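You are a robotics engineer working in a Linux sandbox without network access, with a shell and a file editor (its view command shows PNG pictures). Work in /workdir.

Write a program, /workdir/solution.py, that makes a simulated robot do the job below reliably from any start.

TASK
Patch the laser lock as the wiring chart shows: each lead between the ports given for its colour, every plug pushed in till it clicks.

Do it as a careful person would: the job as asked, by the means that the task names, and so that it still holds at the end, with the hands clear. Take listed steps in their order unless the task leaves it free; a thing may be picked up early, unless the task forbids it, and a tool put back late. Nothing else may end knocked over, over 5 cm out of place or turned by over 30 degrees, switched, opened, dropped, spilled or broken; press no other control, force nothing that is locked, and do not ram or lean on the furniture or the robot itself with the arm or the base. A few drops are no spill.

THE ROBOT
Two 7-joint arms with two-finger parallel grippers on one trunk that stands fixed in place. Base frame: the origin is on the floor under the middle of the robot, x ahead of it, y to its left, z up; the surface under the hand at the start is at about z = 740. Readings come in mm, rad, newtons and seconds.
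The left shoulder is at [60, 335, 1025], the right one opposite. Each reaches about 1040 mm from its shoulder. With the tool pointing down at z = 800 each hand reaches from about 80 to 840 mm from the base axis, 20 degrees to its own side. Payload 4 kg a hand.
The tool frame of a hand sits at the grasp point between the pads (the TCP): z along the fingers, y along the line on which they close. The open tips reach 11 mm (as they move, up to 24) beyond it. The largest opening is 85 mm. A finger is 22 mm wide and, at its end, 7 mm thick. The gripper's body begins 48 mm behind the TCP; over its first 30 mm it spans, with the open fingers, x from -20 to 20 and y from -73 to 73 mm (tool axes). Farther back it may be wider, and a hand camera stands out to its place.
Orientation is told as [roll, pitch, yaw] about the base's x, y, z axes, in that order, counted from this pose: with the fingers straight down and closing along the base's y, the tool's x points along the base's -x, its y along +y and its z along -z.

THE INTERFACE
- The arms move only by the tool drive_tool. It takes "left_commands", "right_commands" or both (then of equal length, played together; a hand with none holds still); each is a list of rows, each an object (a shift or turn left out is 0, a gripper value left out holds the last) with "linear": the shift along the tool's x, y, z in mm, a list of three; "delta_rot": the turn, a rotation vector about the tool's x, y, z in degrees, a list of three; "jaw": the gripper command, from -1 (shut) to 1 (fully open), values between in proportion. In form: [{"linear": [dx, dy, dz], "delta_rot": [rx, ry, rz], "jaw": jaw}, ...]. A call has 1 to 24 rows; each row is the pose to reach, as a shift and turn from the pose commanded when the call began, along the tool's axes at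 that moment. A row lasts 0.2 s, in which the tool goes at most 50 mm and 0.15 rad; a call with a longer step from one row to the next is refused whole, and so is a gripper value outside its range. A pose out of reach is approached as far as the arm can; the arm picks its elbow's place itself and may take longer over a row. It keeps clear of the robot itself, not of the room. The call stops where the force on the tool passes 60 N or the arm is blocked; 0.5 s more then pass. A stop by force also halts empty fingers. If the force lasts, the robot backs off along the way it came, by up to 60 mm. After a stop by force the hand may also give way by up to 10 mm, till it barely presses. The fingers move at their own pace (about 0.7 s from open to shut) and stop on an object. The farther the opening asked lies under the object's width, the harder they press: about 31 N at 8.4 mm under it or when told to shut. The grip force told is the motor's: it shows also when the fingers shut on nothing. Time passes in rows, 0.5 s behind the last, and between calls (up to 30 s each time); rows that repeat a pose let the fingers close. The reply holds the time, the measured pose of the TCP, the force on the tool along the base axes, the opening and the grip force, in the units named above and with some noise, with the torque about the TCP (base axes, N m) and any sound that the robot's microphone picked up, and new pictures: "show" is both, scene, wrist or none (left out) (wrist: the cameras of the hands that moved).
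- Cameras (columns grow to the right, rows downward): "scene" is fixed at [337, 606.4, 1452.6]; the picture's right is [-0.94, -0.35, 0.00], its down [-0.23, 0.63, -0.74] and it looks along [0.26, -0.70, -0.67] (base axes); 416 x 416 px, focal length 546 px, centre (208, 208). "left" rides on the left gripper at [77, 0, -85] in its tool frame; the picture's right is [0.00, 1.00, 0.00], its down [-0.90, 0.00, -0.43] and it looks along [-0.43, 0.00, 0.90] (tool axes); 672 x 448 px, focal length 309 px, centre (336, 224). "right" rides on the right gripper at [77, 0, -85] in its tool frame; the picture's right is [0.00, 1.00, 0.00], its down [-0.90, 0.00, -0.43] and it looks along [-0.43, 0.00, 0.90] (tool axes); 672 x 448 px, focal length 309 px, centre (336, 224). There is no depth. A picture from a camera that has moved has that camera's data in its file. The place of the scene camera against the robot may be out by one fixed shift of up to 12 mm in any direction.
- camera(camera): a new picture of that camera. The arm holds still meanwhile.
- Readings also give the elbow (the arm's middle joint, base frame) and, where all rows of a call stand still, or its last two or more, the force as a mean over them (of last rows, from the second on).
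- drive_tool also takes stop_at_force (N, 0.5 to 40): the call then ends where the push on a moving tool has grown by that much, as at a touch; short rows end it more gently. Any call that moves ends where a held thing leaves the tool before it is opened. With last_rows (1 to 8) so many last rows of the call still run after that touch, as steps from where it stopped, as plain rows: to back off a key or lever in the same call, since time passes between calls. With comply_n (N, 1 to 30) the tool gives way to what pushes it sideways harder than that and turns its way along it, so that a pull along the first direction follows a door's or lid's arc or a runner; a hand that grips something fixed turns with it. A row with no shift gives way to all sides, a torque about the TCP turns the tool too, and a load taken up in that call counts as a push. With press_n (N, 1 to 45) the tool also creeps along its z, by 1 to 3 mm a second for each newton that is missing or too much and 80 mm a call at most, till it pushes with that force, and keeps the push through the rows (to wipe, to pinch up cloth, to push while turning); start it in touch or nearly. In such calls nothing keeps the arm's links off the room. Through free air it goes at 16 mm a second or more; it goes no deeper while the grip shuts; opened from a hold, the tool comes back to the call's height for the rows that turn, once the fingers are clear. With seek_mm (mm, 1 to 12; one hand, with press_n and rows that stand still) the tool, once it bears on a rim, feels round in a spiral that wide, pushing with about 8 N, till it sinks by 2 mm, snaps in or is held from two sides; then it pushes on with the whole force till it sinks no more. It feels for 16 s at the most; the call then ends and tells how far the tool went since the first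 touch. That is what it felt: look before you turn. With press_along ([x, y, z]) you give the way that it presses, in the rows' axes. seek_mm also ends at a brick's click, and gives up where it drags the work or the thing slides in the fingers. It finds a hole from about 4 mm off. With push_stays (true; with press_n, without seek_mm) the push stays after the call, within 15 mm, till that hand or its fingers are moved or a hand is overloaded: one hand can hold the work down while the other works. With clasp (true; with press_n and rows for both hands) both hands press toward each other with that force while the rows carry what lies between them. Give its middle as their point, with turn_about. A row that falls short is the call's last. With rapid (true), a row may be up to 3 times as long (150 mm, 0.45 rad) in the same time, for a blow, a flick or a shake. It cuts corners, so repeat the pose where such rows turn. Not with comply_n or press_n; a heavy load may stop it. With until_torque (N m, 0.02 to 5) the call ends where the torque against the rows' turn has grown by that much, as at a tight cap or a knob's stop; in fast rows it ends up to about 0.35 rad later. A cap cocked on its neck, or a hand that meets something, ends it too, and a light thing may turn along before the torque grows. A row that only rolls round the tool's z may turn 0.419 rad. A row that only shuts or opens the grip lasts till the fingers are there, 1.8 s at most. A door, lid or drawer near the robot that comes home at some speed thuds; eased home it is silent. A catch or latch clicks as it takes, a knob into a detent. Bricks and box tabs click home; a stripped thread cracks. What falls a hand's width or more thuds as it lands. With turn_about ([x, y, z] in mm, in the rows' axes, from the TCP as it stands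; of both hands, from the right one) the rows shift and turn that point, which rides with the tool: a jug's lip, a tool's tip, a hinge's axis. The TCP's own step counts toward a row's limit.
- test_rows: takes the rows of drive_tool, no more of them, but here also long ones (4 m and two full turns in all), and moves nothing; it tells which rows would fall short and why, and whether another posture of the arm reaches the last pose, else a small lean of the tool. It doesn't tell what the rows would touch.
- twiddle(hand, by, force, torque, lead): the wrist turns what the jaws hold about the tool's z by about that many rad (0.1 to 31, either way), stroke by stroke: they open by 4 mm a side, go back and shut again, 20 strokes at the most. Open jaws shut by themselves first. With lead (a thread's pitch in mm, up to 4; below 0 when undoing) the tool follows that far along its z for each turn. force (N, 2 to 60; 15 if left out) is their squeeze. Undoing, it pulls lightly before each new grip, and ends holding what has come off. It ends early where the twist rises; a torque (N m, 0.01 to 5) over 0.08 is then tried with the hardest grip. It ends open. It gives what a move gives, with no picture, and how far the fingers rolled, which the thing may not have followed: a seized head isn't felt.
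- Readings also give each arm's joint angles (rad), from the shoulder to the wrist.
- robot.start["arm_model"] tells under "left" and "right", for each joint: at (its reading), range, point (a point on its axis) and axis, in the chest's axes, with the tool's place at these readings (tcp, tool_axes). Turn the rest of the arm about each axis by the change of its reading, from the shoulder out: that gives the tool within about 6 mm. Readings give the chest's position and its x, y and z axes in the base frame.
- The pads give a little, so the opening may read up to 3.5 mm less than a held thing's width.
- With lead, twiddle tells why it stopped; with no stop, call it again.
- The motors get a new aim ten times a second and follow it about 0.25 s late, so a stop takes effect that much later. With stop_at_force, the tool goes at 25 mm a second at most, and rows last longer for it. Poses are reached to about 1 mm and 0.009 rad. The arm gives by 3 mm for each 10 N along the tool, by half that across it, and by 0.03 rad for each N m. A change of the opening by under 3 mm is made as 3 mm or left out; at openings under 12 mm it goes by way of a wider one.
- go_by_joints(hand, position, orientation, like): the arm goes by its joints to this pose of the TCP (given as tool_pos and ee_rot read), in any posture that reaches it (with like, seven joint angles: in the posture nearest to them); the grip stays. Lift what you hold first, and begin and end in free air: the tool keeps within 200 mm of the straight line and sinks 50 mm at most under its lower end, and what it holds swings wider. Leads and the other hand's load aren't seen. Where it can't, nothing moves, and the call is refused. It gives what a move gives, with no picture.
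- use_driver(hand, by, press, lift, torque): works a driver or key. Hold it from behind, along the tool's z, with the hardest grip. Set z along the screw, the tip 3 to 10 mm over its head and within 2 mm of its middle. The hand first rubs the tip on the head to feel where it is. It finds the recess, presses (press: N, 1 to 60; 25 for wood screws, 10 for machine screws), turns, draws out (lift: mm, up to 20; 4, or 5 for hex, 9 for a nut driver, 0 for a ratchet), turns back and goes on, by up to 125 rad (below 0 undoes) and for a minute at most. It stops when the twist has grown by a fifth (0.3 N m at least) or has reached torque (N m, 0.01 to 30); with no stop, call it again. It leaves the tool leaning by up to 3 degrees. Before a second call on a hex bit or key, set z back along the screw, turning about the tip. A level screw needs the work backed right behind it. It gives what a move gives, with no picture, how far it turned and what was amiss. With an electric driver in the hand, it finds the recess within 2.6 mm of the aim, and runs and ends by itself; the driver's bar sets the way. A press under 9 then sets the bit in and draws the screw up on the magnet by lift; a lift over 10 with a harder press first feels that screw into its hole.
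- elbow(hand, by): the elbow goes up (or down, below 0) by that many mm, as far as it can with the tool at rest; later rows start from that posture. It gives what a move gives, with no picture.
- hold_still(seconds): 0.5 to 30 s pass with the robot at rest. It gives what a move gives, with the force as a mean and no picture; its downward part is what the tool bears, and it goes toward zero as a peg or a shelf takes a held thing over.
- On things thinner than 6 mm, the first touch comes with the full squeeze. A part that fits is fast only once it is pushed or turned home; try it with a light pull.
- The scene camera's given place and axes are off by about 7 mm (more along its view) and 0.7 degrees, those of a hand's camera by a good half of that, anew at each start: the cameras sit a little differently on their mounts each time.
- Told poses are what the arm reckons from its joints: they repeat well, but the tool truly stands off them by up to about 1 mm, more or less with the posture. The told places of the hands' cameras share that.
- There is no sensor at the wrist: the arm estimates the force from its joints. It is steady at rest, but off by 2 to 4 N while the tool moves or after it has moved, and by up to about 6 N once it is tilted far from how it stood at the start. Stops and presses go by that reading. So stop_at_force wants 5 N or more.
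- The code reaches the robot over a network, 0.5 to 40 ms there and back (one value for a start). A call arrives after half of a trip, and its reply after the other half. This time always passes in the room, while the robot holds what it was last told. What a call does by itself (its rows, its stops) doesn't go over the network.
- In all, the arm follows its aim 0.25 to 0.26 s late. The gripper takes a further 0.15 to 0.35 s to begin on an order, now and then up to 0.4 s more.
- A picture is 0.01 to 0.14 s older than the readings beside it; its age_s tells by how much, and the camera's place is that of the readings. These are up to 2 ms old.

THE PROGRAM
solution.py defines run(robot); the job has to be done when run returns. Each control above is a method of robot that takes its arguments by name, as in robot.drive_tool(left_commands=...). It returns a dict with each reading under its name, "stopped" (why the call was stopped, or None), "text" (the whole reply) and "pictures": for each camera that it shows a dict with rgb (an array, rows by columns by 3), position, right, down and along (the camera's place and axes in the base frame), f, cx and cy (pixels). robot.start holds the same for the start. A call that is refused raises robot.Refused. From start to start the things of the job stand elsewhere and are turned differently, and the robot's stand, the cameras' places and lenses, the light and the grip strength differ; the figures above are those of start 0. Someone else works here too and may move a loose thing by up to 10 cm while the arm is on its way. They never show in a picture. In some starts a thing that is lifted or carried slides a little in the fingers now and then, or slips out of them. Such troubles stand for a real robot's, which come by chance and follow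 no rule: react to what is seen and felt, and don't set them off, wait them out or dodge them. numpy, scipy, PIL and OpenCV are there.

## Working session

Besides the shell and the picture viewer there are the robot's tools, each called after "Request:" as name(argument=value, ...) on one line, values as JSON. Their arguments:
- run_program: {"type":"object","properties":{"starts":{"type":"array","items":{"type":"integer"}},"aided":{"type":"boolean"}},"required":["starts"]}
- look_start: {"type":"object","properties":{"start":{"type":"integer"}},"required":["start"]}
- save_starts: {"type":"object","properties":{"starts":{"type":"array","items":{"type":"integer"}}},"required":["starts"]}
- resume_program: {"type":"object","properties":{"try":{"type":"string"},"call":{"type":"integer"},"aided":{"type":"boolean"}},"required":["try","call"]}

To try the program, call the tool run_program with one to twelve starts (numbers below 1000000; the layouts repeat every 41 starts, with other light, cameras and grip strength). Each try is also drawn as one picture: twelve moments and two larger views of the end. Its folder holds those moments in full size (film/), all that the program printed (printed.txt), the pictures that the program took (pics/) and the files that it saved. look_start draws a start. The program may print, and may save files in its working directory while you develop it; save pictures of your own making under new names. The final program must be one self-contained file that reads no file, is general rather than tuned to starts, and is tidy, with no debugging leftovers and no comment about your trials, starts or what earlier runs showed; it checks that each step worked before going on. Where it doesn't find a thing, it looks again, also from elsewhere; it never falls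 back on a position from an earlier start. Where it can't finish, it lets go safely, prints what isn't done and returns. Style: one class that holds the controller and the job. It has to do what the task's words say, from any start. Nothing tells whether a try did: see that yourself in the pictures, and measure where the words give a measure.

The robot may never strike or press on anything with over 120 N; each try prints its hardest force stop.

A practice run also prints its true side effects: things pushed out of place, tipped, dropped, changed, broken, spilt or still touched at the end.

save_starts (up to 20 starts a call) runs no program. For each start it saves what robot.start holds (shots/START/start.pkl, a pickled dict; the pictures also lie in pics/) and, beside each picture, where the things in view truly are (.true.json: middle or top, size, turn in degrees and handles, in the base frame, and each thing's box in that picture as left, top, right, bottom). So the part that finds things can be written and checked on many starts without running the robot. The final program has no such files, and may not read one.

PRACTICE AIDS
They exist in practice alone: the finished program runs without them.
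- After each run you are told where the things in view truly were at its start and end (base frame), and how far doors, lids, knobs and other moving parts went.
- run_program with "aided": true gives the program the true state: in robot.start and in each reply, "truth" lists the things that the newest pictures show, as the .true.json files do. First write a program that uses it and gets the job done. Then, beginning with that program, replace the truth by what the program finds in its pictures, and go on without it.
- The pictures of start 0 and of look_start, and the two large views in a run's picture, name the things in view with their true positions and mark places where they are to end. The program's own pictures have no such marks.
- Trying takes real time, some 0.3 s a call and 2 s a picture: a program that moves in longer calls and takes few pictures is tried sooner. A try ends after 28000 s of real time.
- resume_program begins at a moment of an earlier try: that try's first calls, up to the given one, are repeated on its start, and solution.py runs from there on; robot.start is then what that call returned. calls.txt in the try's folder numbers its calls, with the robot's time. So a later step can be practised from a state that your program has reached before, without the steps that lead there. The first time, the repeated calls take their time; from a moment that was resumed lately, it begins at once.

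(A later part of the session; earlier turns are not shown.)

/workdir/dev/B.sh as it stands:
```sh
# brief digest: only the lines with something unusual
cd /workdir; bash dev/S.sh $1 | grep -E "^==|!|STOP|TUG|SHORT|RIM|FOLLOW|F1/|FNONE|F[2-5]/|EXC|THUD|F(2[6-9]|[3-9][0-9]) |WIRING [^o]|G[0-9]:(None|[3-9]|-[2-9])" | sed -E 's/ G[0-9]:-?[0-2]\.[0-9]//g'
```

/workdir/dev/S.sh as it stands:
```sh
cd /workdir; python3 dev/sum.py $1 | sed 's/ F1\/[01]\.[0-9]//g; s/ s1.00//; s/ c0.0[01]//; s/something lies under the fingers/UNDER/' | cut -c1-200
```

Request:
run_program(starts=[33,26,38,39,41,42,43,44,45,46])

```text
start 33: the program ran to its end; ended at 415 s after 262 calls; force stops 0; side effects: none; picture: runs/030_start33/film.png
truly, at the start (base frame, mm): yellow patch lead middle [320.0, 40.0, 743.0]; yellow plug middle [423.0, 91.0, 746.0], turned -81.0 degrees; yellow plug middle [434.0, 26.0, 746.0], turned -81.0 degrees; blue patch lead middle [325.0, 158.0, 743.0]; blue plug middle [423.0, 217.0, 746.0], turned -76.0 degrees; blue plug middle [440.0, 153.0, 746.0], turned -76.0 degrees; green patch lead middle [300.0, -253.0, 743.0]; green plug middle [407.0, -210.0, 746.0], turned -85.0 degrees; green plug middle [412.0, -276.0, 746.0], turned -85.0 degrees; red patch lead middle [324.0, -68.0, 743.0]; red plug middle [435.0, -96.0, 746.0], turned -121.0 degrees; red plug middle [401.0, -153.0, 746.0], turned -121.0 degrees; lock chassis middle [579.0, 12.0, 790.0], turned -89.0 degrees; heat shield middle [490.0, 435.0, 797.0], turned -90.0 degrees; steel nozzle middle [365.0, 410.0, 762.0], turned -90.0 degrees; coil spacer middle [530.0, -387.0, 779.0], turned -90.0 degrees
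truly, at the end (base frame, mm): yellow patch lead middle [390.0, 98.0, 765.0]; yellow plug middle [497.0, 33.0, 782.0], turned -89.0 degrees; blue patch lead middle [397.0, 79.0, 763.0]; blue plug middle [494.0, 124.0, 782.0], turned -87.0 degrees; blue plug middle [495.0, 79.0, 782.0], turned -88.0 degrees; green patch lead middle [392.0, -61.0, 762.0]; green plug middle [497.0, -13.0, 782.0], turned -88.0 degrees; green plug middle [499.0, -105.0, 782.0], turned -89.0 degrees; red patch lead middle [393.0, -112.0, 762.0]; red plug middle [499.0, -59.0, 782.0], turned -89.0 degrees; red plug middle [501.0, -151.0, 782.0], turned -89.0 degrees; heat shield middle [490.0, 435.0, 797.0], turned -90.0 degrees; coil spacer middle [530.0, -387.0, 779.0], turned -90.0 degrees; coil spacer middle [530.0, -435.0, 779.0], turned -90.0 degrees; coil spacer middle [530.0, -483.0, 779.0], turned -90.0 degrees; steel nozzle middle [365.0, 410.0, 762.0], turned -90.0 degrees
8 filled; t 415.4 ; notes 0

start 26: the program ran to its end; ended at 423 s after 259 calls; force stops 0; side effects: none; picture: runs/030_start26/film.png
truly, at the start (base frame, mm): yellow patch lead middle [412.0, 53.0, 744.0]; yellow plug middle [495.0, 126.0, 746.0], turned -74.0 degrees; yellow plug middle [533.0, 60.0, 746.0], turned -69.0 degrees; blue patch lead middle [415.0, 197.0, 743.0]; blue plug middle [515.0, 252.0, 746.0], turned -78.0 degrees; blue plug middle [529.0, 187.0, 746.0], turned -78.0 degrees; green patch lead middle [402.0, -179.0, 743.0]; green plug middle [515.0, -199.0, 746.0], turned -117.0 degrees; green plug middle [485.0, -258.0, 746.0], turned -117.0 degrees; red patch lead middle [414.0, 26.0, 745.0]; red plug middle [529.0, 1.0, 747.0], turned -115.0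 degrees; red plug middle [493.0, -52.0, 746.0], turned -121.0 degrees; steel nozzle middle [465.0, 410.0, 762.0], turned -90.0 degrees; heat shield middle [590.0, 435.0, 797.0], turned -90.0 degrees; nozzle gasket middle [445.0, 490.0, 759.0], turned -90.0 degrees; gasket peg middle [445.0, 490.0, 751.0], turned -90.0 degrees
truly, at the end (base frame, mm): yellow patch lead middle [509.0, 54.0, 766.0]; yellow plug middle [595.0, 163.0, 782.0], turned -88.0 degrees; yellow plug middle [597.0, 25.0, 781.0], turned -87.0 degrees; blue patch lead middle [497.0, 76.0, 766.0]; blue plug middle [596.0, 117.0, 782.0], turned -88.0 degrees; blue plug middle [596.0, 72.0, 782.0], turned -90.0 degrees; green patch lead middle [491.0, -67.0, 763.0]; green plug middle [597.0, -20.0, 782.0], turned -89.0 degrees; green plug middle [599.0, -112.0, 783.0], turned -89.0 degrees; red patch lead middle [500.0, -84.0, 761.0]; red plug middle [598.0, -66.0, 782.0], turned -91.0 degrees; red plug middle [600.0, -158.0, 782.0], turned -90.0 degrees; steel nozzle middle [465.0, 410.0, 762.0], turned -90.0 degrees; heat shield middle [590.0, 435.0, 797.0], turned -90.0 degrees; trap coil middle [500.0, -430.0, 749.0], turned -86.0 degrees; gasket peg middle [445.0, 490.0, 751.0], turned -90.0 degrees
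8 filled; t 422.6 ; notes 0

start 38: the program ran to its end; ended at 424 s after 265 calls; force stops 0; side effects: none; picture: runs/030_start38/film.png
truly, at the start (base frame, mm): yellow patch lead middle [284.0, 78.0, 744.0]; yellow plug middle [389.0, 122.0, 747.0], turned -79.0 degrees; yellow plug middle [397.0, 59.0, 746.0], turned -85.0 degrees; blue patch lead middle [312.0, 153.0, 743.0]; blue plug middle [394.0, 233.0, 746.0], turned -62.0 degrees; blue plug middle [424.0, 174.0, 746.0], turned -62.0 degrees; green patch lead middle [275.0, -175.0, 743.0]; green plug middle [386.0, -148.0, 746.0], turned -93.0 degrees; green plug middle [382.0, -215.0, 746.0], turned -93.0 degrees; red patch lead middle [278.0, -21.0, 743.0]; red plug middle [392.0, -11.0, 746.0], turned -102.0 degrees; red plug middle [378.0, -76.0, 746.0], turned -102.0 degrees; lock chassis middle [568.0, 73.0, 790.0], turned -89.0 degrees; coil spacer middle [530.0, -337.0, 779.0], turned -90.0 degrees; heat shield middle [490.0, 485.0, 797.0], turned -90.0 degrees; steel nozzle middle [365.0, 460.0, 762.0], turned -90.0 degrees
truly, at the end (base frame, mm): yellow patch lead middle [380.0, 160.0, 762.0]; yellow plug middle [483.0, 232.0, 782.0], turned -89.0 degrees; yellow plug middle [486.0, 95.0, 782.0], turned -89.0 degrees; blue patch lead middle [378.0, 154.0, 763.0]; blue plug middle [484.0, 186.0, 782.0], turned -89.0 degrees; blue plug middle [485.0, 140.0, 782.0], turned -88.0 degrees; green patch lead middle [398.0, 27.0, 771.0]; green plug middle [487.0, 48.0, 782.0], turned 92.0 degrees; green plug middle [489.0, -43.0, 782.0], turned -91.0 degrees; red patch lead middle [382.0, -41.0, 761.0]; red plug middle [488.0, 2.0, 782.0], turned -89.0 degrees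; red plug middle [490.0, -89.0, 781.0], turned -89.0 degrees; heat shield middle [490.0, 485.0, 797.0], turned -90.0 degrees; coil spacer middle [530.0, -385.0, 779.0], turned -90.0 degrees; coil spacer middle [530.0, -433.0, 779.0], turned -90.0 degrees; coil spacer middle [530.0, -337.0, 779.0], turned -90.0 degrees
8 filled; t 424.0 ; notes 0

start 39: the program ran to its end; ended at 420 s after 257 calls; force stops 0; side effects: none; picture: runs/030_start39/film.png
truly, at the start (base frame, mm): yellow patch lead middle [378.0, 141.0, 744.0]; yellow plug middle [492.0, 133.0, 746.0], turned -111.0 degrees; yellow plug middle [468.0, 72.0, 746.0], turned -110.0 degrees; blue patch lead middle [349.0, 168.0, 743.0]; blue plug middle [432.0, 246.0, 746.0], turned -63.0 degrees; blue plug middle [462.0, 187.0, 747.0], turned -63.0 degrees; green patch lead middle [325.0, -87.0, 743.0]; green plug middle [439.0, -92.0, 746.0], turned -109.0 degrees; green plug middle [417.0, -154.0, 746.0], turned -109.0 degrees; red patch lead middle [405.0, -81.0, 744.0]; red plug middle [515.0, -49.0, 746.0], turned -91.0 degrees; red plug middle [514.0, -115.0, 746.0], turned -91.0 degrees; lock chassis middle [666.0, 35.0, 790.0], turned -90.0 degrees; coil spacer middle [630.0, -337.0, 779.0], turned -90.0 degrees; trap coil middle [500.0, -379.0, 749.0], turned -86.0 degrees; coil spacer middle [630.0, -385.0, 779.0], turned -90.0 degrees
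truly, at the end (base frame, mm): yellow patch lead middle [480.0, 126.0, 762.0]; yellow plug middle [585.0, 196.0, 782.0], turned -90.0 degrees; yellow plug middle [584.0, 58.0, 782.0], turned -91.0 degrees; blue patch lead middle [477.0, 123.0, 762.0]; blue plug middle [584.0, 150.0, 782.0], turned -91.0 degrees; blue plug middle [585.0, 104.0, 782.0], turned -90.0 degrees; green patch lead middle [487.0, -29.0, 764.0]; green plug middle [582.0, -80.0, 782.0], turned -91.0 degrees; green plug middle [584.0, 12.0, 782.0], turned -90.0 degrees; red patch lead middle [477.0, -79.0, 762.0]; red plug middle [584.0, -34.0, 782.0], turned -90.0 degrees; red plug middle [583.0, -126.0, 782.0], turned -90.0 degrees; steel nozzle middle [465.0, 460.0, 762.0], turned -90.0 degrees; heat shield middle [590.0, 485.0, 797.0], turned -90.0 degrees; trap coil middle [500.0, -379.0, 749.0], turned -86.0 degrees; coil spacer middle [630.0, -385.0, 779.0], turned -90.0 degrees
8 filled; t 419.9 ; notes 0

start 41: the program ran to its end; ended at 409 s after 256 calls; force stops 0; side effects: none; picture: runs/030_start41/film.png
truly, at the start (base frame, mm): yellow patch lead middle [331.0, 2.0, 743.0]; yellow plug middle [432.0, 56.0, 746.0], turned -79.0 degrees; yellow plug middle [445.0, -9.0, 746.0], turned -79.0 degrees; blue patch lead middle [349.0, 127.0, 743.0]; blue plug middle [458.0, 162.0, 746.0], turned -89.0 degrees; blue plug middle [460.0, 96.0, 746.0], turned -89.0 degrees; green patch lead middle [308.0, -259.0, 744.0]; green plug middle [401.0, -193.0, 746.0], turned -68.0 degrees; green plug middle [422.0, -255.0, 746.0], turned -71.0 degrees; red patch lead middle [349.0, -185.0, 743.0]; red plug middle [444.0, -116.0, 746.0], turned -70.0 degrees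; red plug middle [460.0, -182.0, 746.0], turned -68.0 degrees; lock chassis middle [613.0, -58.0, 790.0], turned -90.0 degrees; coil spacer middle [580.0, -437.0, 779.0], turned -90.0 degrees; coil spacer middle [580.0, -485.0, 779.0], turned -90.0 degrees; trap coil middle [450.0, -479.0, 749.0], turned -86.0 degrees
truly, at the end (base frame, mm): yellow patch lead middle [427.0, 32.0, 761.0]; yellow plug middle [530.0, 103.0, 782.0], turned -90.0 degrees; yellow plug middle [531.0, -35.0, 782.0], turned -90.0 degrees; blue patch lead middle [423.0, 30.0, 764.0]; blue plug middle [530.0, 57.0, 782.0], turned -89.0 degrees; blue plug middle [531.0, 11.0, 782.0], turned -90.0 degrees; green patch lead middle [425.0, -126.0, 762.0]; green plug middle [532.0, -81.0, 782.0], turned -90.0 degrees; green plug middle [531.0, -173.0, 782.0], turned -90.0 degrees; red patch lead middle [426.0, -171.0, 761.0]; red plug middle [532.0, -127.0, 782.0], turned -90.0 degrees; red plug middle [532.0, -219.0, 782.0], turned -90.0 degrees; steel nozzle middle [415.0, 360.0, 762.0], turned -90.0 degrees; coil spacer middle [580.0, -437.0, 779.0], turned -90.0 degrees; trap coil middle [450.0, -479.0, 749.0], turned -86.0 degrees; coil spacer middle [580.0, -485.0, 779.0], turned -90.0 degrees
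8 filled; t 409.0 ; notes 0

start 42: the program ran to its end; ended at 430 s after 273 calls; force stops 0; side effects: none; picture: runs/030_start42/film.png
truly, at the start (base frame, mm): yellow patch lead middle [287.0, 80.0, 743.0]; yellow plug middle [392.0, 126.0, 746.0], turned -83.0 degrees; yellow plug middle [400.0, 61.0, 746.0], turned -83.0 degrees; blue patch lead middle [325.0, 190.0, 743.0]; blue plug middle [404.0, 272.0, 746.0], turned -61.0 degrees; blue plug middle [436.0, 214.0, 746.0], turned -61.0 degrees; green patch lead middle [322.0, -216.0, 743.0]; green plug middle [419.0, -155.0, 746.0], turned -75.0 degrees; green plug middle [437.0, -219.0, 746.0], turned -75.0 degrees; red patch lead middle [323.0, -26.0, 743.0]; red plug middle [438.0, -17.0, 746.0], turned -102.0 degrees; red plug middle [424.0, -81.0, 746.0], turned -102.0 degrees; heat shield middle [490.0, 435.0, 797.0], turned -90.0 degrees; coil spacer middle [530.0, -387.0, 779.0], turned -90.0 degrees; lock chassis middle [576.0, 12.0, 790.0], turned -90.0 degrees; coil spacer middle [530.0, -435.0, 779.0], turned -90.0 degrees
truly, at the end (base frame, mm): yellow patch lead middle [389.0, 106.0, 761.0]; yellow plug middle [494.0, 172.0, 782.0], turned -89.0 degrees; yellow plug middle [494.0, 35.0, 781.0], turned -91.0 degrees; blue patch lead middle [386.0, 102.0, 763.0]; blue plug middle [494.0, 127.0, 782.0], turned -90.0 degrees; blue plug middle [493.0, 80.0, 782.0], turned -90.0 degrees; green patch lead middle [401.0, -49.0, 769.0]; green plug middle [494.0, -12.0, 782.0], turned -89.0 degrees; green plug middle [494.0, -103.0, 782.0], turned -92.0 degrees; red patch lead middle [392.0, -79.0, 762.0]; red plug middle [494.0, -57.0, 782.0], turned -91.0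 degrees; red plug middle [494.0, -150.0, 782.0], turned -90.0 degrees; heat shield middle [490.0, 435.0, 797.0], turned -90.0 degrees; coil spacer middle [530.0, -387.0, 779.0], turned -90.0 degrees; coil spacer middle [530.0, -435.0, 779.0], turned -90.0 degrees; coil spacer middle [530.0, -483.0, 779.0], turned -90.0 degrees
8 filled; t 430.4 ; notes 1

start 43: the program ran to its end; ended at 423 s after 267 calls; force stops 0; side effects: none; picture: runs/030_start43/film.png
truly, at the start (base frame, mm): yellow patch lead middle [353.0, 84.0, 743.0]; yellow plug middle [464.0, 112.0, 746.0], turned -93.0 degrees; yellow plug middle [461.0, 46.0, 746.0], turned -93.0 degrees; blue patch lead middle [249.0, 162.0, 741.0]; blue plug middle [358.0, 196.0, 746.0], turned -90.0 degrees; blue plug middle [359.0, 130.0, 746.0], turned -90.0 degrees; green patch lead middle [300.0, -99.0, 743.0]; green plug middle [389.0, -27.0, 747.0], turned -67.0 degrees; green plug middle [414.0, -88.0, 746.0], turned -68.0 degrees; red patch lead middle [380.0, -20.0, 743.0]; red plug middle [492.0, 1.0, 746.0], turned -97.0 degrees; red plug middle [485.0, -65.0, 746.0], turned -97.0 degrees; lock chassis middle [626.0, 31.0, 790.0], turned -90.0 degrees; coil spacer middle [580.0, -337.0, 779.0], turned -90.0 degrees; steel nozzle middle [415.0, 460.0, 762.0], turned -90.0 degrees; heat shield middle [540.0, 485.0, 797.0], turned -90.0 degrees
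truly, at the end (base frame, mm): yellow patch lead middle [438.0, 122.0, 761.0]; yellow plug middle [544.0, 54.0, 782.0], turned -90.0 degrees; blue patch lead middle [436.0, 120.0, 764.0]; blue plug middle [542.0, 146.0, 782.0], turned -90.0 degrees; blue plug middle [543.0, 100.0, 782.0], turned -89.0 degrees; green patch lead middle [439.0, -56.0, 762.0]; green plug middle [543.0, 7.0, 782.0], turned -89.0 degrees; green plug middle [544.0, -85.0, 782.0], turned -89.0 degrees; red patch lead middle [437.0, -73.0, 763.0]; red plug middle [544.0, -38.0, 782.0], turned -90.0 degrees; red plug middle [543.0, -130.0, 782.0], turned -90.0 degrees; heat shield middle [540.0, 485.0, 797.0], turned -90.0 degrees; steel nozzle middle [415.0, 460.0, 762.0], turned -90.0 degrees; trap coil middle [450.0, -379.0, 749.0], turned -86.0 degrees; coil spacer middle [580.0, -385.0, 779.0], turned -90.0 degrees; coil spacer middle [580.0, -433.0, 779.0], turned -90.0 degrees
8 filled; t 423.4 ; notes 0

start 44: the program ran to its end; ended at 455 s after 276 calls; force stops 0; side effects: none; picture: runs/030_start44/film.png
truly, at the start (base frame, mm): yellow patch lead middle [295.0, -6.0, 743.0]; yellow plug middle [367.0, 83.0, 746.0], turned -56.0 degrees; yellow plug middle [404.0, 28.0, 746.0], turned -56.0 degrees; blue patch lead middle [303.0, 177.0, 743.0]; blue plug middle [402.0, 235.0, 746.0], turned -76.0 degrees; blue plug middle [418.0, 171.0, 746.0], turned -76.0 degrees; green patch lead middle [248.0, -186.0, 743.0]; green plug middle [359.0, -177.0, 746.0], turned -101.0 degrees; green plug middle [352.0, -234.0, 746.0], turned -99.0 degrees; red patch lead middle [292.0, -111.0, 744.0]; red plug middle [394.0, -57.0, 746.0], turned -77.0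 degrees; red plug middle [406.0, -120.0, 746.0], turned -80.0 degrees; lock chassis middle [567.0, 30.0, 790.0], turned -90.0 degrees; heat shield middle [490.0, 435.0, 797.0], turned -90.0 degrees; steel nozzle middle [365.0, 410.0, 762.0], turned -90.0 degrees; coil spacer middle [530.0, -387.0, 779.0], turned -90.0 degrees
truly, at the end (base frame, mm): yellow patch lead middle [380.0, 124.0, 763.0]; yellow plug middle [486.0, 192.0, 782.0], turned -90.0 degrees; yellow plug middle [484.0, 54.0, 781.0], turned -91.0 degrees; blue patch lead middle [380.0, 137.0, 762.0]; blue plug middle [486.0, 146.0, 782.0], turned -91.0 degrees; blue plug middle [485.0, 100.0, 782.0], turned -90.0 degrees; green patch lead middle [378.0, -36.0, 763.0]; green plug middle [485.0, 8.0, 782.0], turned -90.0 degrees; green plug middle [484.0, -84.0, 782.0], turned -90.0 degrees; red patch lead middle [377.0, -83.0, 762.0]; red plug middle [484.0, -38.0, 782.0], turned -91.0 degrees; red plug middle [484.0, -130.0, 782.0], turned -91.0 degrees; heat shield middle [490.0, 435.0, 797.0], turned -90.0 degrees; coil spacer middle [530.0, -387.0, 779.0], turned -90.0 degrees; coil spacer middle [530.0, -435.0, 779.0], turned -90.0 degrees; coil spacer middle [530.0, -483.0, 779.0], turned -90.0 degrees
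8 filled; t 454.7 ; notes 0

start 45: the program ran to its end; ended at 468 s after 289 calls; force stops 0; side effects: none; picture: runs/030_start45/film.png
truly, at the start (base frame, mm): yellow patch lead middle [335.0, -39.0, 743.0]; yellow plug middle [446.0, -10.0, 746.0], turned -92.0 degrees; yellow plug middle [443.0, -76.0, 746.0], turned -92.0 degrees; blue patch lead middle [280.0, 33.0, 743.0]; blue plug middle [376.0, 93.0, 746.0], turned -75.0 degrees; blue plug middle [394.0, 30.0, 746.0], turned -75.0 degrees; green patch lead middle [458.0, -371.0, 743.0]; green plug middle [570.0, -347.0, 746.0], turned -95.0 degrees; green plug middle [564.0, -413.0, 746.0], turned -95.0 degrees; red patch lead middle [329.0, -213.0, 743.0]; red plug middle [427.0, -153.0, 746.0], turned -75.0 degrees; red plug middle [443.0, -217.0, 746.0], turned -75.0 degrees; lock chassis middle [623.0, -68.0, 790.0], turned -92.0 degrees; heat shield middle [540.0, 335.0, 797.0], turned -90.0 degrees; steel nozzle middle [415.0, 310.0, 762.0], turned -90.0 degrees; coil spacer middle [580.0, -487.0, 779.0], turned -90.0 degrees
truly, at the end (base frame, mm): yellow patch lead middle [439.0, 30.0, 762.0]; yellow plug middle [546.0, 95.0, 782.0], turned -92.0 degrees; yellow plug middle [542.0, -42.0, 782.0], turned -92.0 degrees; blue patch lead middle [436.0, 24.0, 762.0]; blue plug middle [544.0, 50.0, 782.0], turned -92.0 degrees; blue plug middle [542.0, 3.0, 782.0], turned -91.0 degrees; green patch lead middle [443.0, -128.0, 771.0]; green plug middle [540.0, -88.0, 782.0], turned 91.0 degrees; green plug middle [537.0, -180.0, 782.0], turned -92.0 degrees; red patch lead middle [431.0, -173.0, 761.0]; red plug middle [539.0, -134.0, 782.0], turned -92.0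 degrees; red plug middle [535.0, -226.0, 781.0], turned -92.0 degrees; heat shield middle [540.0, 335.0, 797.0], turned -90.0 degrees; steel nozzle middle [415.0, 310.0, 762.0], turned -90.0 degrees; gasket peg middle [395.0, 390.0, 751.0], turned -90.0 degrees; coil spacer middle [580.0, -487.0, 779.0], turned -90.0 degrees
8 filled; t 467.9 ; notes 0

start 46: the program ran to its end; ended at 420 s after 262 calls; force stops 0; side effects: none; picture: runs/030_start46/film.png
truly, at the start (base frame, mm): yellow patch lead middle [300.0, 64.0, 743.0]; yellow plug middle [412.0, 85.0, 746.0], turned -96.0 degrees; yellow plug middle [405.0, 19.0, 746.0], turned -96.0 degrees; blue patch lead middle [321.0, 268.0, 743.0]; blue plug middle [430.0, 234.0, 746.0], turned -124.0 degrees; blue plug middle [394.0, 179.0, 746.0], turned -124.0 degrees; green patch lead middle [269.0, -249.0, 743.0]; green plug middle [354.0, -173.0, 746.0], turned -65.0 degrees; green plug middle [382.0, -233.0, 746.0], turned -65.0 degrees; red patch lead middle [271.0, -14.0, 743.0]; red plug middle [385.0, -23.0, 746.0], turned -112.0 degrees; red plug middle [360.0, -85.0, 746.0], turned -112.0 degrees; coil spacer middle [530.0, -387.0, 779.0], turned -90.0 degrees; coil spacer middle [530.0, -435.0, 779.0], turned -90.0 degrees; lock chassis middle [564.0, -36.0, 790.0], turned -90.0 degrees; coil spacer middle [530.0, -483.0, 779.0], turned -90.0 degrees
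truly, at the end (base frame, mm): yellow patch lead middle [378.0, 58.0, 762.0]; yellow plug middle [482.0, 125.0, 782.0], turned -90.0 degrees; yellow plug middle [482.0, -13.0, 782.0], turned -90.0 degrees; blue patch lead middle [375.0, 53.0, 764.0]; blue plug middle [482.0, 79.0, 782.0], turned -90.0 degrees; blue plug middle [482.0, 33.0, 782.0], turned -90.0 degrees; green patch lead middle [379.0, -125.0, 763.0]; green plug middle [482.0, -59.0, 782.0], turned -89.0 degrees; green plug middle [482.0, -151.0, 782.0], turned -90.0 degrees; red patch lead middle [375.0, -144.0, 763.0]; red plug middle [482.0, -105.0, 782.0], turned -90.0 degrees; red plug middle [481.0, -196.0, 782.0], turned -91.0 degrees; heat shield middle [490.0, 435.0, 797.0], turned -90.0 degrees; coil spacer middle [530.0, -387.0, 779.0], turned -90.0 degrees; coil spacer middle [530.0, -435.0, 779.0], turned -90.0 degrees; coil spacer middle [530.0, -483.0, 779.0], turned -90.0 degrees
8 filled; t 420.2 ; notes 0
```

```bash
cd /workdir; bash dev/B.sh 030; python3 dev/f1.py 030 | head -1
```

```text
== 030_start26
 #200 g[511, -200] y-27 ->5r H(-5,20,-11) H(-6,20,-11) F13 adv7 ok F1/2.0
== 030_start33
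== 030_start38
== 030_start39
== 030_start41
== 030_start42
 #84 b[436, 213] y29 ->3l H(-5,23,-11) STOP#95 !#95 the plug could not be carried on.
== 030_start43
== 030_start44
 #230 b[444, 168] y58 s0.95 c0.07 ->3l TUG STOP#236
== 030_start45
 #245 g[568, -331] y-8 ->5r TUG
== 030_start46
80 mean F 15.6 sd 4.2 max 24.3 clicks 80.0
```

```bash
cd /workdir && wc -l src/main.py && sed -n 1,420p src/main.py
```

```text
1097 src/main.py
"""Patch the laser lock as its wiring chart shows.

Each hand calibrates its camera on the row of ports.  Then, plug by plug, a hand finds a loose plug,
takes it by its boot, measures how it sits in the fingers and pushes it into its port till it clicks.
Lengths are in mm, angles in degrees, places in the robot's base frame unless said otherwise.
"""
from itertools import product
from types import SimpleNamespace

import cv2
import numpy as np
from PIL import Image, ImageDraw, ImageFont
from scipy.ndimage import map_coordinates
from scipy.optimize import least_squares
from scipy.spatial.transform import Rotation

TABLE = 740.0
UP = np.array([0.0, 0.0, 1.0])
COLOURS = ("red", "green", "blue", "yellow")

# The lock: its ports from left to right, and its solid parts as (front, back, |side| from, |side| to, height).
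PORT_NAMES = ("RAMP SYNC", "RAMP OUT", "DETECTOR OUT", "SERVO ERROR", "SERVO SWEEP",
              "SERVO FAST", "SERVO SLOW", "CURRENT MOD", "PIEZO IN", "PIEZO MON")
PORT_PITCH, PORT_HEIGHT, HOLE_RADIUS = 46.0, 42.0, 3.0
LOCK_PARTS = ((3, 160, -238, 238, 100), (3, 10, -253, 253, 100), (-26, 5, 236, 251, 90), (-26, 5, -251, -236, 90))

# The chart leans back behind the lock; it is looked for in a plane so far behind the ports and so high.
CHART_DISTANCE, CHART_HEIGHT, CHART_LEAN = 270.0, 158.0, 28.0

# A plug, measured along its axis from its middle; sections are (from, radius, to, radius, coloured).
PLUG_RADIUS, PLUG_REAR, BOOT_REAR, BOOT_FRONT, KNURL_FRONT, PIN_TIP = 6.5, -21.0, -12.7, 4.0, 16.0, 24.0
PLUG_SECTIONS = ((-45, 2.0, PLUG_REAR, 2.0, True), (PLUG_REAR, 3.55, BOOT_REAR, 3.55, True),
                 (BOOT_REAR, 5.1, -11.2, 6.3, True), (-11.2, 6.3, BOOT_FRONT, 6.3, True),
                 (BOOT_FRONT, PLUG_RADIUS, KNURL_FRONT, PLUG_RADIUS, False))

# The robot.  Gripper layers are (tool z, half size in x, half size in y) at the working opening.
SIDE = {"left": 1, "right": -1}
TOOL_DOWN = np.diag([-1.0, 1.0, -1.0])
FULL_OPENING, OPENING, FINGER_TIP, PAD_HALF = 85.0, 23.0, 24.0, 11.0
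GRIPPER_LAYERS = ((24, 11, 19), (10, 11, 20), (-2, 11, 26), (-14, 13, 27), (-28, 20, 43), (-48, 20, 55),
                  (-69, 20, 66), (-80, 38, 66), (-110, 45, 60))
FINGER_OUTLINE = np.array([(19, 9, -55), (11, 9, 26), (12, 21, 26), (14, 30, -2), (19, 50, -25), (19, 72, -55)], float)
ELBOW_OUT = [-0.8, 0.8, -1.6, 1.7, 0.8, 1.5, 2.2]
TRAVEL_HEIGHT, CARRY_HEIGHT = TABLE + 150, TABLE + 78
GRIP_TILT, GRIP_PLACE, HARDEST_PUSH = 10.0, -6.0, 29.0
BEHIND_BOOT = BOOT_REAR - KNURL_FRONT - PAD_HALF

# Where loose plugs are looked for from, as (distance before the ports, offset to the left).
LOOKOUTS = ((60, 0), (170, 0), (40, 200), (40, -200), (-30, 330), (-30, -330), (160, 250), (160, -250))
ROUNDS = 32
STRIPS = np.arange(-36.0, 37.0)
UNDER_FINGERS = np.abs(STRIPS) < 20


class Setback(Exception):
    """A step did not work out; the job goes on from a fresh look."""


# ---------------------------------------------------------------------------------------- geometry

def frame(yaw, pitch=0.0):
    """Axes (ahead, left, up) of something that heads along yaw with its nose up by pitch."""
    return Rotation.from_euler("ZY", [yaw, -pitch], degrees=True).as_matrix()


def tool_frame(yaw=0.0, tilt=0.0):
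    """Axes of a tool that points down, leans ahead by tilt and has its camera behind."""
    return frame(yaw, tilt) @ TOOL_DOWN


def heading(axes):
    return float(np.degrees(np.arctan2(axes[1, 0], axes[0, 0])))


def elevation(axes):
    return float(np.degrees(np.arcsin(axes[2, 0])))


def turn_between(axes, other):
    """The rotation vector, in the first axes, that turns them into the other ones."""
    return Rotation.from_matrix(axes.T @ other).as_rotvec(degrees=True)


def port_places(panel):
    """The ten ports of a panel (x, y, z, yaw), from left to right."""
    return panel[:3] + np.outer(PORT_PITCH * (4.5 - np.arange(10)), frame(panel[3])[:, 1])


def gripper_hull():
    """Points all round the gripper and its camera, in the tool's frame."""
    line = np.linspace(-1, 1, 13)
    square = np.array([p for k in line for p in ((k, -1), (k, 1), (-1, k), (1, k))])
    depths, half_x, half_y = np.array(GRIPPER_LAYERS[::-1], float).T
    rings = [np.c_[square * [np.interp(z, depths, half_x), np.interp(z, depths, half_y)], np.full(len(square), z)]
             for z in np.arange(FINGER_TIP, depths[0], -6.0)]
    return np.vstack(rings + [np.c_[square * [22, 25] + [77, 0], np.full(len(square), -72.0)]])


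GRIPPER_HULL = gripper_hull()


# ---------------------------------------------------------------------------------------- cameras

def mounted(view, mount):
    """The view with its camera's place corrected by a shift and a turn."""
    view.origin = view.told_origin + view.told_axes @ mount[:3]
    view.axes = view.told_axes @ Rotation.from_rotvec(mount[3:]).as_matrix()
    return view


def project(view, points):
    local = (points - view.origin) @ view.axes
    return local[..., :2] / np.maximum(local[..., 2:], 1.0) * view.f + view.centre


def on_plane(view, pixels, point, normal):
    """Where the rays through these pixels meet a plane."""
    flat = (pixels - view.centre) / view.f
    rays = np.concatenate([flat, np.ones_like(flat[..., :1])], -1) @ view.axes.T
    return view.origin + rays * ((point - view.origin) @ normal / (rays @ normal))[..., None]


def sample(image, pixels, outside=0.0):
    return map_coordinates(image, [pixels[..., 1], pixels[..., 0]], order=1, cval=outside)


def colour_maps(rgb):
    """The strength of each lead colour in every pixel, the masks of where it is pure, and the mask of metal."""
    r, g, b = np.moveaxis(cv2.GaussianBlur(rgb.astype(np.float32), (0, 0), 0.6), 2, 0)
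    peak = np.maximum(np.maximum(r, g), b) + 6
    strength = {"red": r - np.maximum(g, b), "green": g - np.maximum(r, b),
                "blue": b - np.maximum(r, g), "yellow": np.minimum(r, g) - b}
    # Yellow bleaches in highlights, so less is asked of bright pixels.
    least = {"red": 0.42 * peak, "green": 0.33 * peak - 2, "blue": 0.22 * peak,
             "yellow": np.interp(peak, (0, 185, 235), (0, 78, 48))}
    # Red and yellow are told from copper and orange by their hue, and a mask ends where its colour has fallen to half.
    hue = {"red": g - b < 0.26 * (r - b), "yellow": r - g < 0.31 * (r - b)}
    masks = {c: ((strength[c] > np.maximum(least[c], 0.56 * cv2.dilate(strength[c], np.ones((5, 5))))) & hue.get(c, True))
             .astype(np.float32) for c in COLOURS}
    tint = peak - 6 - np.minimum(np.minimum(r, g), b)
    return strength, masks, ((g - r < 0.08 * peak) & (tint < 0.36 * peak)).astype(np.float32)


def make_view(picture, mount):
    u, _, vt = np.linalg.svd(np.stack([picture["right"], picture["down"], picture["along"]], 1))
    view = SimpleNamespace(rgb=picture["rgb"], f=picture["f"], centre=np.array([picture["cx"], picture["cy"]], float),
                           told_origin=np.array(picture["position"], float), told_axes=u @ vt)
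    view.strength, masks, view.metal = colour_maps(view.rgb)
    # Where a cord of another colour lies across a plug, the plug is taken to go on under it.
    bridge = cv2.getStructuringElement(cv2.MORPH_ELLIPSE, (int(9 * view.f / max(view.told_origin[2] - TABLE, 100)) | 1,) * 2)
    view.foreign = {c: cv2.dilate(np.maximum.reduce([masks[k] for k in COLOURS if k != c]), np.ones((3, 3))) for c in COLOURS}
    view.masks = {c: np.maximum(masks[c], view.foreign[c] * cv2.morphologyEx(masks[c], cv2.MORPH_CLOSE, bridge))
                  for c in COLOURS}
    view.spots = dark_spots(view.rgb)
    view.sight = np.ones(view.rgb.shape[:2], np.float32)
    return mounted(view, mount)


def hide(view, corners):
    """Mark what lies behind the convex body with these corners as out of sight."""
    pixels = np.clip(project(view, corners), -30000, 30000).astype(np.int32)
    cv2.fillConvexPoly(view.sight, cv2.convexHull(pixels), 0)


# ---------------------------------------------------------------------------------------- ports

def dark_spots(rgb):
    """Centres and areas of the small, round, dark blobs of a picture."""
    grey = cv2.GaussianBlur(cv2.cvtColor(rgb, cv2.COLOR_RGB2GRAY).astype(np.float32), (0, 0), 0.6)
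    found = []
    for level in (8, 12, 17, 23, 30, 38, 47, 57, 68):
        _, _, stats, centres = cv2.connectedComponentsWithStats((grey < level).astype(np.uint8))
        w, h, area = stats[1:, 2:].T
        keep = (area >= 4) & (area < 400) & (area > 0.55 * w * h) & (w < 2.8 * h) & (h < 2.8 * w)
        found += [(*c, a) for c, a in zip(centres[1:][keep], area[keep])]
    found, spots = np.array(found).reshape(-1, 3), []
    while len(found):
        near = np.linalg.norm(found[:, :2] - found[0, :2], axis=1) < 1.5
        spots.append(found[near].mean(0))
        found = found[~near]
    return np.array(spots).reshape(-1, 3)


def hole_sized(view, places):
    """Which of the view's spots have the size of a port's hole, were they at these places."""
    sight = places - view.origin
    depth = np.maximum(sight @ view.axes[:, 2], 1.0)
    expected = np.pi * (HOLE_RADIUS * view.f) ** 2 * np.abs(sight[..., 0]) / depth ** 3
    return (view.spots[:, 2] > 0.25 * expected) & (view.spots[:, 2] < 2.0 * expected)


def match_holes(view, panel, gate):
    """The ports whose holes show within gate mm of where they are expected, and their pixels."""
    ports, pixels = [], []
    for port, place in enumerate(port_places(panel)):
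        spots = view.spots[hole_sized(view, place), :2]
        miss = np.linalg.norm(spots - project(view, place), axis=1) * np.linalg.norm(place - view.origin) / view.f
        if len(spots) and miss.min() < gate:
            ports.append(port)
            pixels.append(spots[miss.argmin()])
    return ports, np.array(pixels).reshape(-1, 2)


def plugs_shown(view, panel, plugged):
    """How many of the plugged ports (given with their colours) show a boot of their colour, as a sum of shares."""
    patch = np.array([(t - KNURL_FRONT, v, 0) for t in (-10, -4, 1) for v in (-4, 0, 4)]) @ frame(panel[3]).T
    boots = project(view, port_places(panel)[:, None] + patch)
    return sum(min(1.0, 1.3 * sample(view.masks[colour], boots[port]).mean()) for port, colour in plugged.items())


def find_port_row(view, height, plugged):
    """The panel whose ports show in the view at this height, both end holes among them, or None."""
    places = on_plane(view, view.spots[:, :2], height * UP, UP)
    places = places[hole_sized(view, places) & (places[:, 0] > view.origin[0])]
    best, best_score = None, 7.0
    for left in places:
        for right in places:
            span = left - right
            stretch = abs(np.linalg.norm(span) / (9 * PORT_PITCH) - 1)
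            if stretch < 0.06 and span[1] > 2 * abs(span[0]):
                panel = np.r_[(left + right) / 2, np.degrees(np.arctan2(-span[0], span[1]))]
                holes = np.delete(np.linspace(left, right, len(PORT_NAMES)), list(plugged), axis=0)
                miss = np.linalg.norm(holes[:, None] - places, axis=2).min(1)
                score = sum(miss < 4) + plugs_shown(view, panel, plugged) - 0.01 * np.minimum(miss, 4).sum() - 10 * stretch
                if score > best_score:
                    best, best_score = panel, score
    return best


def adjust(views, panel, mount):
    """Fit the panel's pose and the camera's mount to the holes in several views; also tells how many fitted."""
    state = np.r_[panel, mount]
    doubt = np.array([3.0, 3.0, 4.0, 0.008, 0.008, 0.008])
    for gate in (18.0, 9.0, 4.0, 2.0):
        matches = [match_holes(mounted(view, state[4:]), state[:4], gate) for view in views]

        def residuals(x):
            errors = [(project(mounted(view, x[4:]), port_places(x)[ports]) - pixels).ravel() / 0.5
                      for view, (ports, pixels) in zip(views, matches)]
            return np.concatenate(errors + [x[4:] / doubt, [x[2] - TABLE - PORT_HEIGHT]])

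        state = least_squares(residuals, state, loss="soft_l1", x_scale=np.r_[1, 1, 1, 0.2, doubt / 3]).x
    return state[:4], state[4:], [len(ports) for ports, _ in matches]


# ---------------------------------------------------------------------------------------- chart

def lettering(name):
    """A picture of a name in bold capitals, dark on light, with a margin."""
    image = Image.new("L", (700, 120))
    ImageDraw.Draw(image).text((30, 20), name, 255, ImageFont.load_default(60), stroke_width=1.5)
    left, top, right, bottom = image.getbbox()
    return 1 - np.asarray(image.crop((left - 10, top - 8, right + 10, bottom + 8)), np.float32) / 255


def flat_chart(view, panel):
    """The picture of the chart's plane as seen square on, one pixel to the mm."""
    middle = np.r_[panel[:2], TABLE + CHART_HEIGHT] + CHART_DISTANCE * frame(panel[3])[:, 0]
    _, left, up = frame(panel[3], -CHART_LEAN).T
    across, down = np.meshgrid(np.arange(-450.0, 450.0), np.arange(-220.0, 180.0))
    pixels = project(view, middle - across[..., None] * left - down[..., None] * up)
    return cv2.remap(view.rgb, pixels.astype(np.float32), None, cv2.INTER_CUBIC)


def find_tag(mask):
    """The middle, size and slant of the largest lying rectangle in a colour's mask, or None."""
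    solid = cv2.morphologyEx(mask, cv2.MORPH_CLOSE, np.ones((9, 9))).astype(np.uint8)
    tags = []
    for outline in cv2.findContours(solid, cv2.RETR_EXTERNAL, cv2.CHAIN_APPROX_NONE)[0]:
        middle, (w, h), slant = cv2.minAreaRect(outline)
        if w < h:
            w, h, slant = h, w, slant - 90
        slant = (slant + 90) % 180 - 90
        if 55 < w < 130 and 20 < h < 55 and abs(slant) < 15 and cv2.contourArea(outline) > 0.7 * w * h:
            tags.append((middle, w, h, slant))
    return max(tags, key=lambda tag: tag[1] * tag[2], default=None)


def name_scores(flat, tag, side):
    """How well each port's name matches what stands to the left (-1) or right (1) of a tag."""
    middle, w, h, slant = tag
    grey = cv2.cvtColor(flat, cv2.COLOR_RGB2GRAY).astype(np.float32)
    level = cv2.warpAffine(grey, cv2.getRotationMatrix2D(middle, slant, 1), grey.shape[::-1])
    strip = cv2.getRectSubPix(level, (200, 36), (middle[0] + side * (w / 2 + 100), middle[1]))
    strip = (strip / np.maximum(cv2.morphologyEx(strip, cv2.MORPH_CLOSE, np.ones((1, 17))), 1))[:, ::side].copy()
    scores = []
    for name in PORT_NAMES:
        word, fits = lettering(name)[:, ::side], [0.0]
        for width in range(90, 186, 2):
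            height = round(width * word.shape[0] / word.shape[1])
            if 15 < height < 34:
                template = cv2.GaussianBlur(cv2.resize(word, (width, height), interpolation=cv2.INTER_AREA), (0, 0), 0.8)
                fits.append(cv2.matchTemplate(strip[:, :width + 14], template, cv2.TM_CCOEFF_NORMED).max())
        scores.append(max(fits))
    return scores


def read_wiring(view, panel):
    """The two ports that the chart names for each colour, or None if it can't be read with certainty."""
    flat = flat_chart(view, panel)
    masks = colour_maps(flat)[1]
    tags = [find_tag(masks[colour]) for colour in COLOURS]
    if not all(tags):
        return None
    scores = np.array([name_scores(flat, tag, side) for tag in tags for side in (-1, 1)])
    ports = scores.argmax(1)
    second, best = np.sort(scores)[:, -2:].T
    if best.min() < 0.55 or (best - second).min() < 0.03 or len(set(ports)) < len(ports):
        return None
    return dict(zip(COLOURS, ports.reshape(-1, 2).tolist()))


# ---------------------------------------------------------------------------------------- plugs

def probes(along, across, radius):
    """Points (along, across, toward the camera) on the near side of a cylinder, or beside it."""
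    return np.array([(t, v, np.sqrt(max(radius ** 2 - v * v, 0.0))) for t in along for v in across])


PROBES = {"boot": probes((-10, -6, -2, 1), (-4.3, 0, 4.3), PLUG_RADIUS),
          "relief": probes((-19, -16), (-1.5, 1.5), 3.5),
          "knurl": probes((7, 10, 13), (-3.5, 0, 3.5), PLUG_RADIUS),
          "flank": probes((-10, -4, 2), (-9.5, 9.5), 0),
          "neck": probes((-31, -28, -25), (-4.7, 4.7), 0)}


def likeness(view, colour, centres, directions):
    """How well plugs of this colour at these centres and directions would explain the view (up to 1)."""
    side = np.cross(directions, view.origin - centres)
    side /= np.linalg.norm(side, axis=-1, keepdims=True)
    basis = np.stack([np.broadcast_to(directions, side.shape), side, np.cross(side, directions)], -2)
    pixels = {part: project(view, centres[..., None, :] + points @ basis) for part, points in PROBES.items()}
    own = {part: sample(view.masks[colour], uv, float(part == "neck")).mean(-1) for part, uv in pixels.items()}
    metal = sample(np.maximum(view.metal, 0.5 * view.foreign[colour]) * view.sight, pixels["knurl"]).mean(-1)
    return (0.5 * own["boot"] + 0.2 * own["relief"] + 0.3 * metal
            - 0.5 * own["knurl"] - 0.3 * own["flank"] - 0.6 * own["neck"])


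def draw_plug(view, centre, axes, corner, size):
    """The share of each pixel in a window of the view that the plug's coloured parts cover."""
    fine = 4
    canvas = np.zeros((size[1] * fine, size[0] * fine), np.uint8)
    turns = np.linspace(0, 2 * np.pi, 20, endpoint=False)
    circle = np.outer(np.cos(turns), axes[:, 1]) + np.outer(np.sin(turns), axes[:, 2])
    abreast = (view.origin - centre) @ axes[:, 0]
    for t0, r0, t1, r1, coloured in sorted(PLUG_SECTIONS, key=lambda s: -max(s[0] - abreast, abreast - s[2])):
        rims = centre + np.r_[t0 * axes[:, 0] + r0 * circle, t1 * axes[:, 0] + r1 * circle]
        outline = np.round(((project(view, rims) - corner + 0.5) * fine - 0.5) * 16).astype(np.int32)
        cv2.fillConvexPoly(canvas, cv2.convexHull(outline), 255 * coloured, cv2.LINE_8, 4)
    return cv2.resize(canvas, tuple(size), interpolation=cv2.INTER_AREA).astype(np.float32) / 255


def coverage(view, colour, corner, size):
    """The share of each pixel in a window of the view that has this colour."""
    middle = tuple(corner + (size - 1) / 2)
    mask = cv2.morphologyEx(cv2.getRectSubPix(view.masks[colour], tuple(size), middle), cv2.MORPH_CLOSE, np.ones((3, 3)))
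    strength = cv2.getRectSubPix(view.strength[colour], tuple(size), middle)
    small, large = np.ones((3, 3), np.uint8), np.ones((5, 5), np.uint8)
    near = cv2.dilate(mask, small)
    outside = cv2.blur(strength * (1 - near), (7, 7)) / np.maximum(cv2.blur(1 - near, (7, 7)), 1e-3)
    share = (strength - outside) / np.maximum(cv2.dilate(strength * mask, large) - outside, 5.0)
    return np.maximum(np.clip(share, 0, 1) * near, cv2.erode(mask, large))


def fit_plug(views, plug, doubt):
    """Refine a plug on its outline in the views; doubt is (along, across, up, yaw, pitch)."""
    windows = []
    for view in views:
        rear, front = project(view, plug.centre + np.outer((-32, 14), plug.axes[:, 0]))
        margin = 14 * view.f / np.linalg.norm(plug.centre - view.origin)
        corner = np.floor(np.minimum(rear, front) - margin).astype(int)
        size = np.clip(np.ceil(np.maximum(rear, front) + margin).astype(int) - corner, 8, 300)
        pixels = np.stack(np.meshgrid(*map(np.arange, size)), -1) + corner
        used = ((pixels - rear) @ (front - rear) > 0) * (1 - sample(view.foreign[plug.colour], pixels))
        windows.append((view, corner, size, coverage(view, plug.colour, corner, size), used.astype(np.float32)))

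    def pose(x):
        return plug.centre + plug.axes @ x[:3], plug.axes @ frame(x[3], x[4])

    def misfit(x, blur):
        errors = [(draw_plug(view, *pose(x), corner, size) - seen) * used for view, corner, size, seen, used in windows]
        return np.concatenate([cv2.GaussianBlur(error, (0, 0), blur).ravel() for error in errors])

    x, weight = np.zeros(5), 1 / np.square(doubt)
    for blur in (3, 3, 3, 3, 2, 2, 1.5, 1, 1, 1, 1):
        slopes = np.array([(misfit(x + d, blur) - misfit(x - d, blur)) / (2 * d.sum())
                           for d in np.diag([0.4, 0.4, 0.4, 1.5, 1.5])], float)
        x -= np.linalg.solve(slopes @ slopes.T + np.diag(weight), slopes @ misfit(x, blur) + weight * x)
    centre, axes = pose(x)
    return make_plug(plug.colour, centre, axes, max(likeness(v, plug.colour, centre, axes[:, 0]) for v in views))


def make_plug(colour, centre, axes, score=0.0):
    return SimpleNamespace(colour=colour, centre=centre, axes=axes, score=float(score))


def find_plugs(view, colour):
    """The plugs of this colour that lie on the table in the view, the clearest first."""
    mask = view.masks[colour] * view.sight
    rows, columns = np.nonzero(cv2.blur(mask, (5, 5)) > 0.6)
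    places = on_plane(view, np.c_[columns, rows].astype(float), (TABLE + PLUG_RADIUS) * UP, UP)
    sight = places - view.origin
    places = places[(sight @ view.axes[:, 2] > 0) & (np.linalg.norm(sight, axis=1) < 600)]
    places = np.unique(np.round(places / [2, 2, 0.5]), axis=0) * [2, 2, 0.5]
    yaws = np.arange(-180.0, 180.0, 12.0)
    directions = np.array([frame(yaw)[:, 0] for yaw in yaws])
    places = places[sample(mask, project(view, places[:, None] + 3.5 * directions[::3])).mean(1) > 0.6]
    centres = places[:, None] + 5 * directions
    scores = likeness(view, colour, centres, directions)
    plugs = []
    for _ in range(4):
        if not scores.size or scores.max() < 0.55:
            break
        i, j = np.unravel_index(scores.argmax(), scores.shape)
        plug = fit_plug([view], make_plug(colour, centres[i, j], frame(yaws[j])), (5, 5, 0.7, 15, 2))
        if plug.score > 0.66 and all(np.linalg.norm(plug.centre - p.centre) > 11 for p in plugs):
            plugs.append(plug)
        scores[np.linalg.norm(places - places[i], axis=1) < 11] = 0
        scores[np.linalg.norm(places - places[i] + 14 * directions[j], axis=1) < 8] = 0
    return sorted(plugs, key=lambda p: -p.score)
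```

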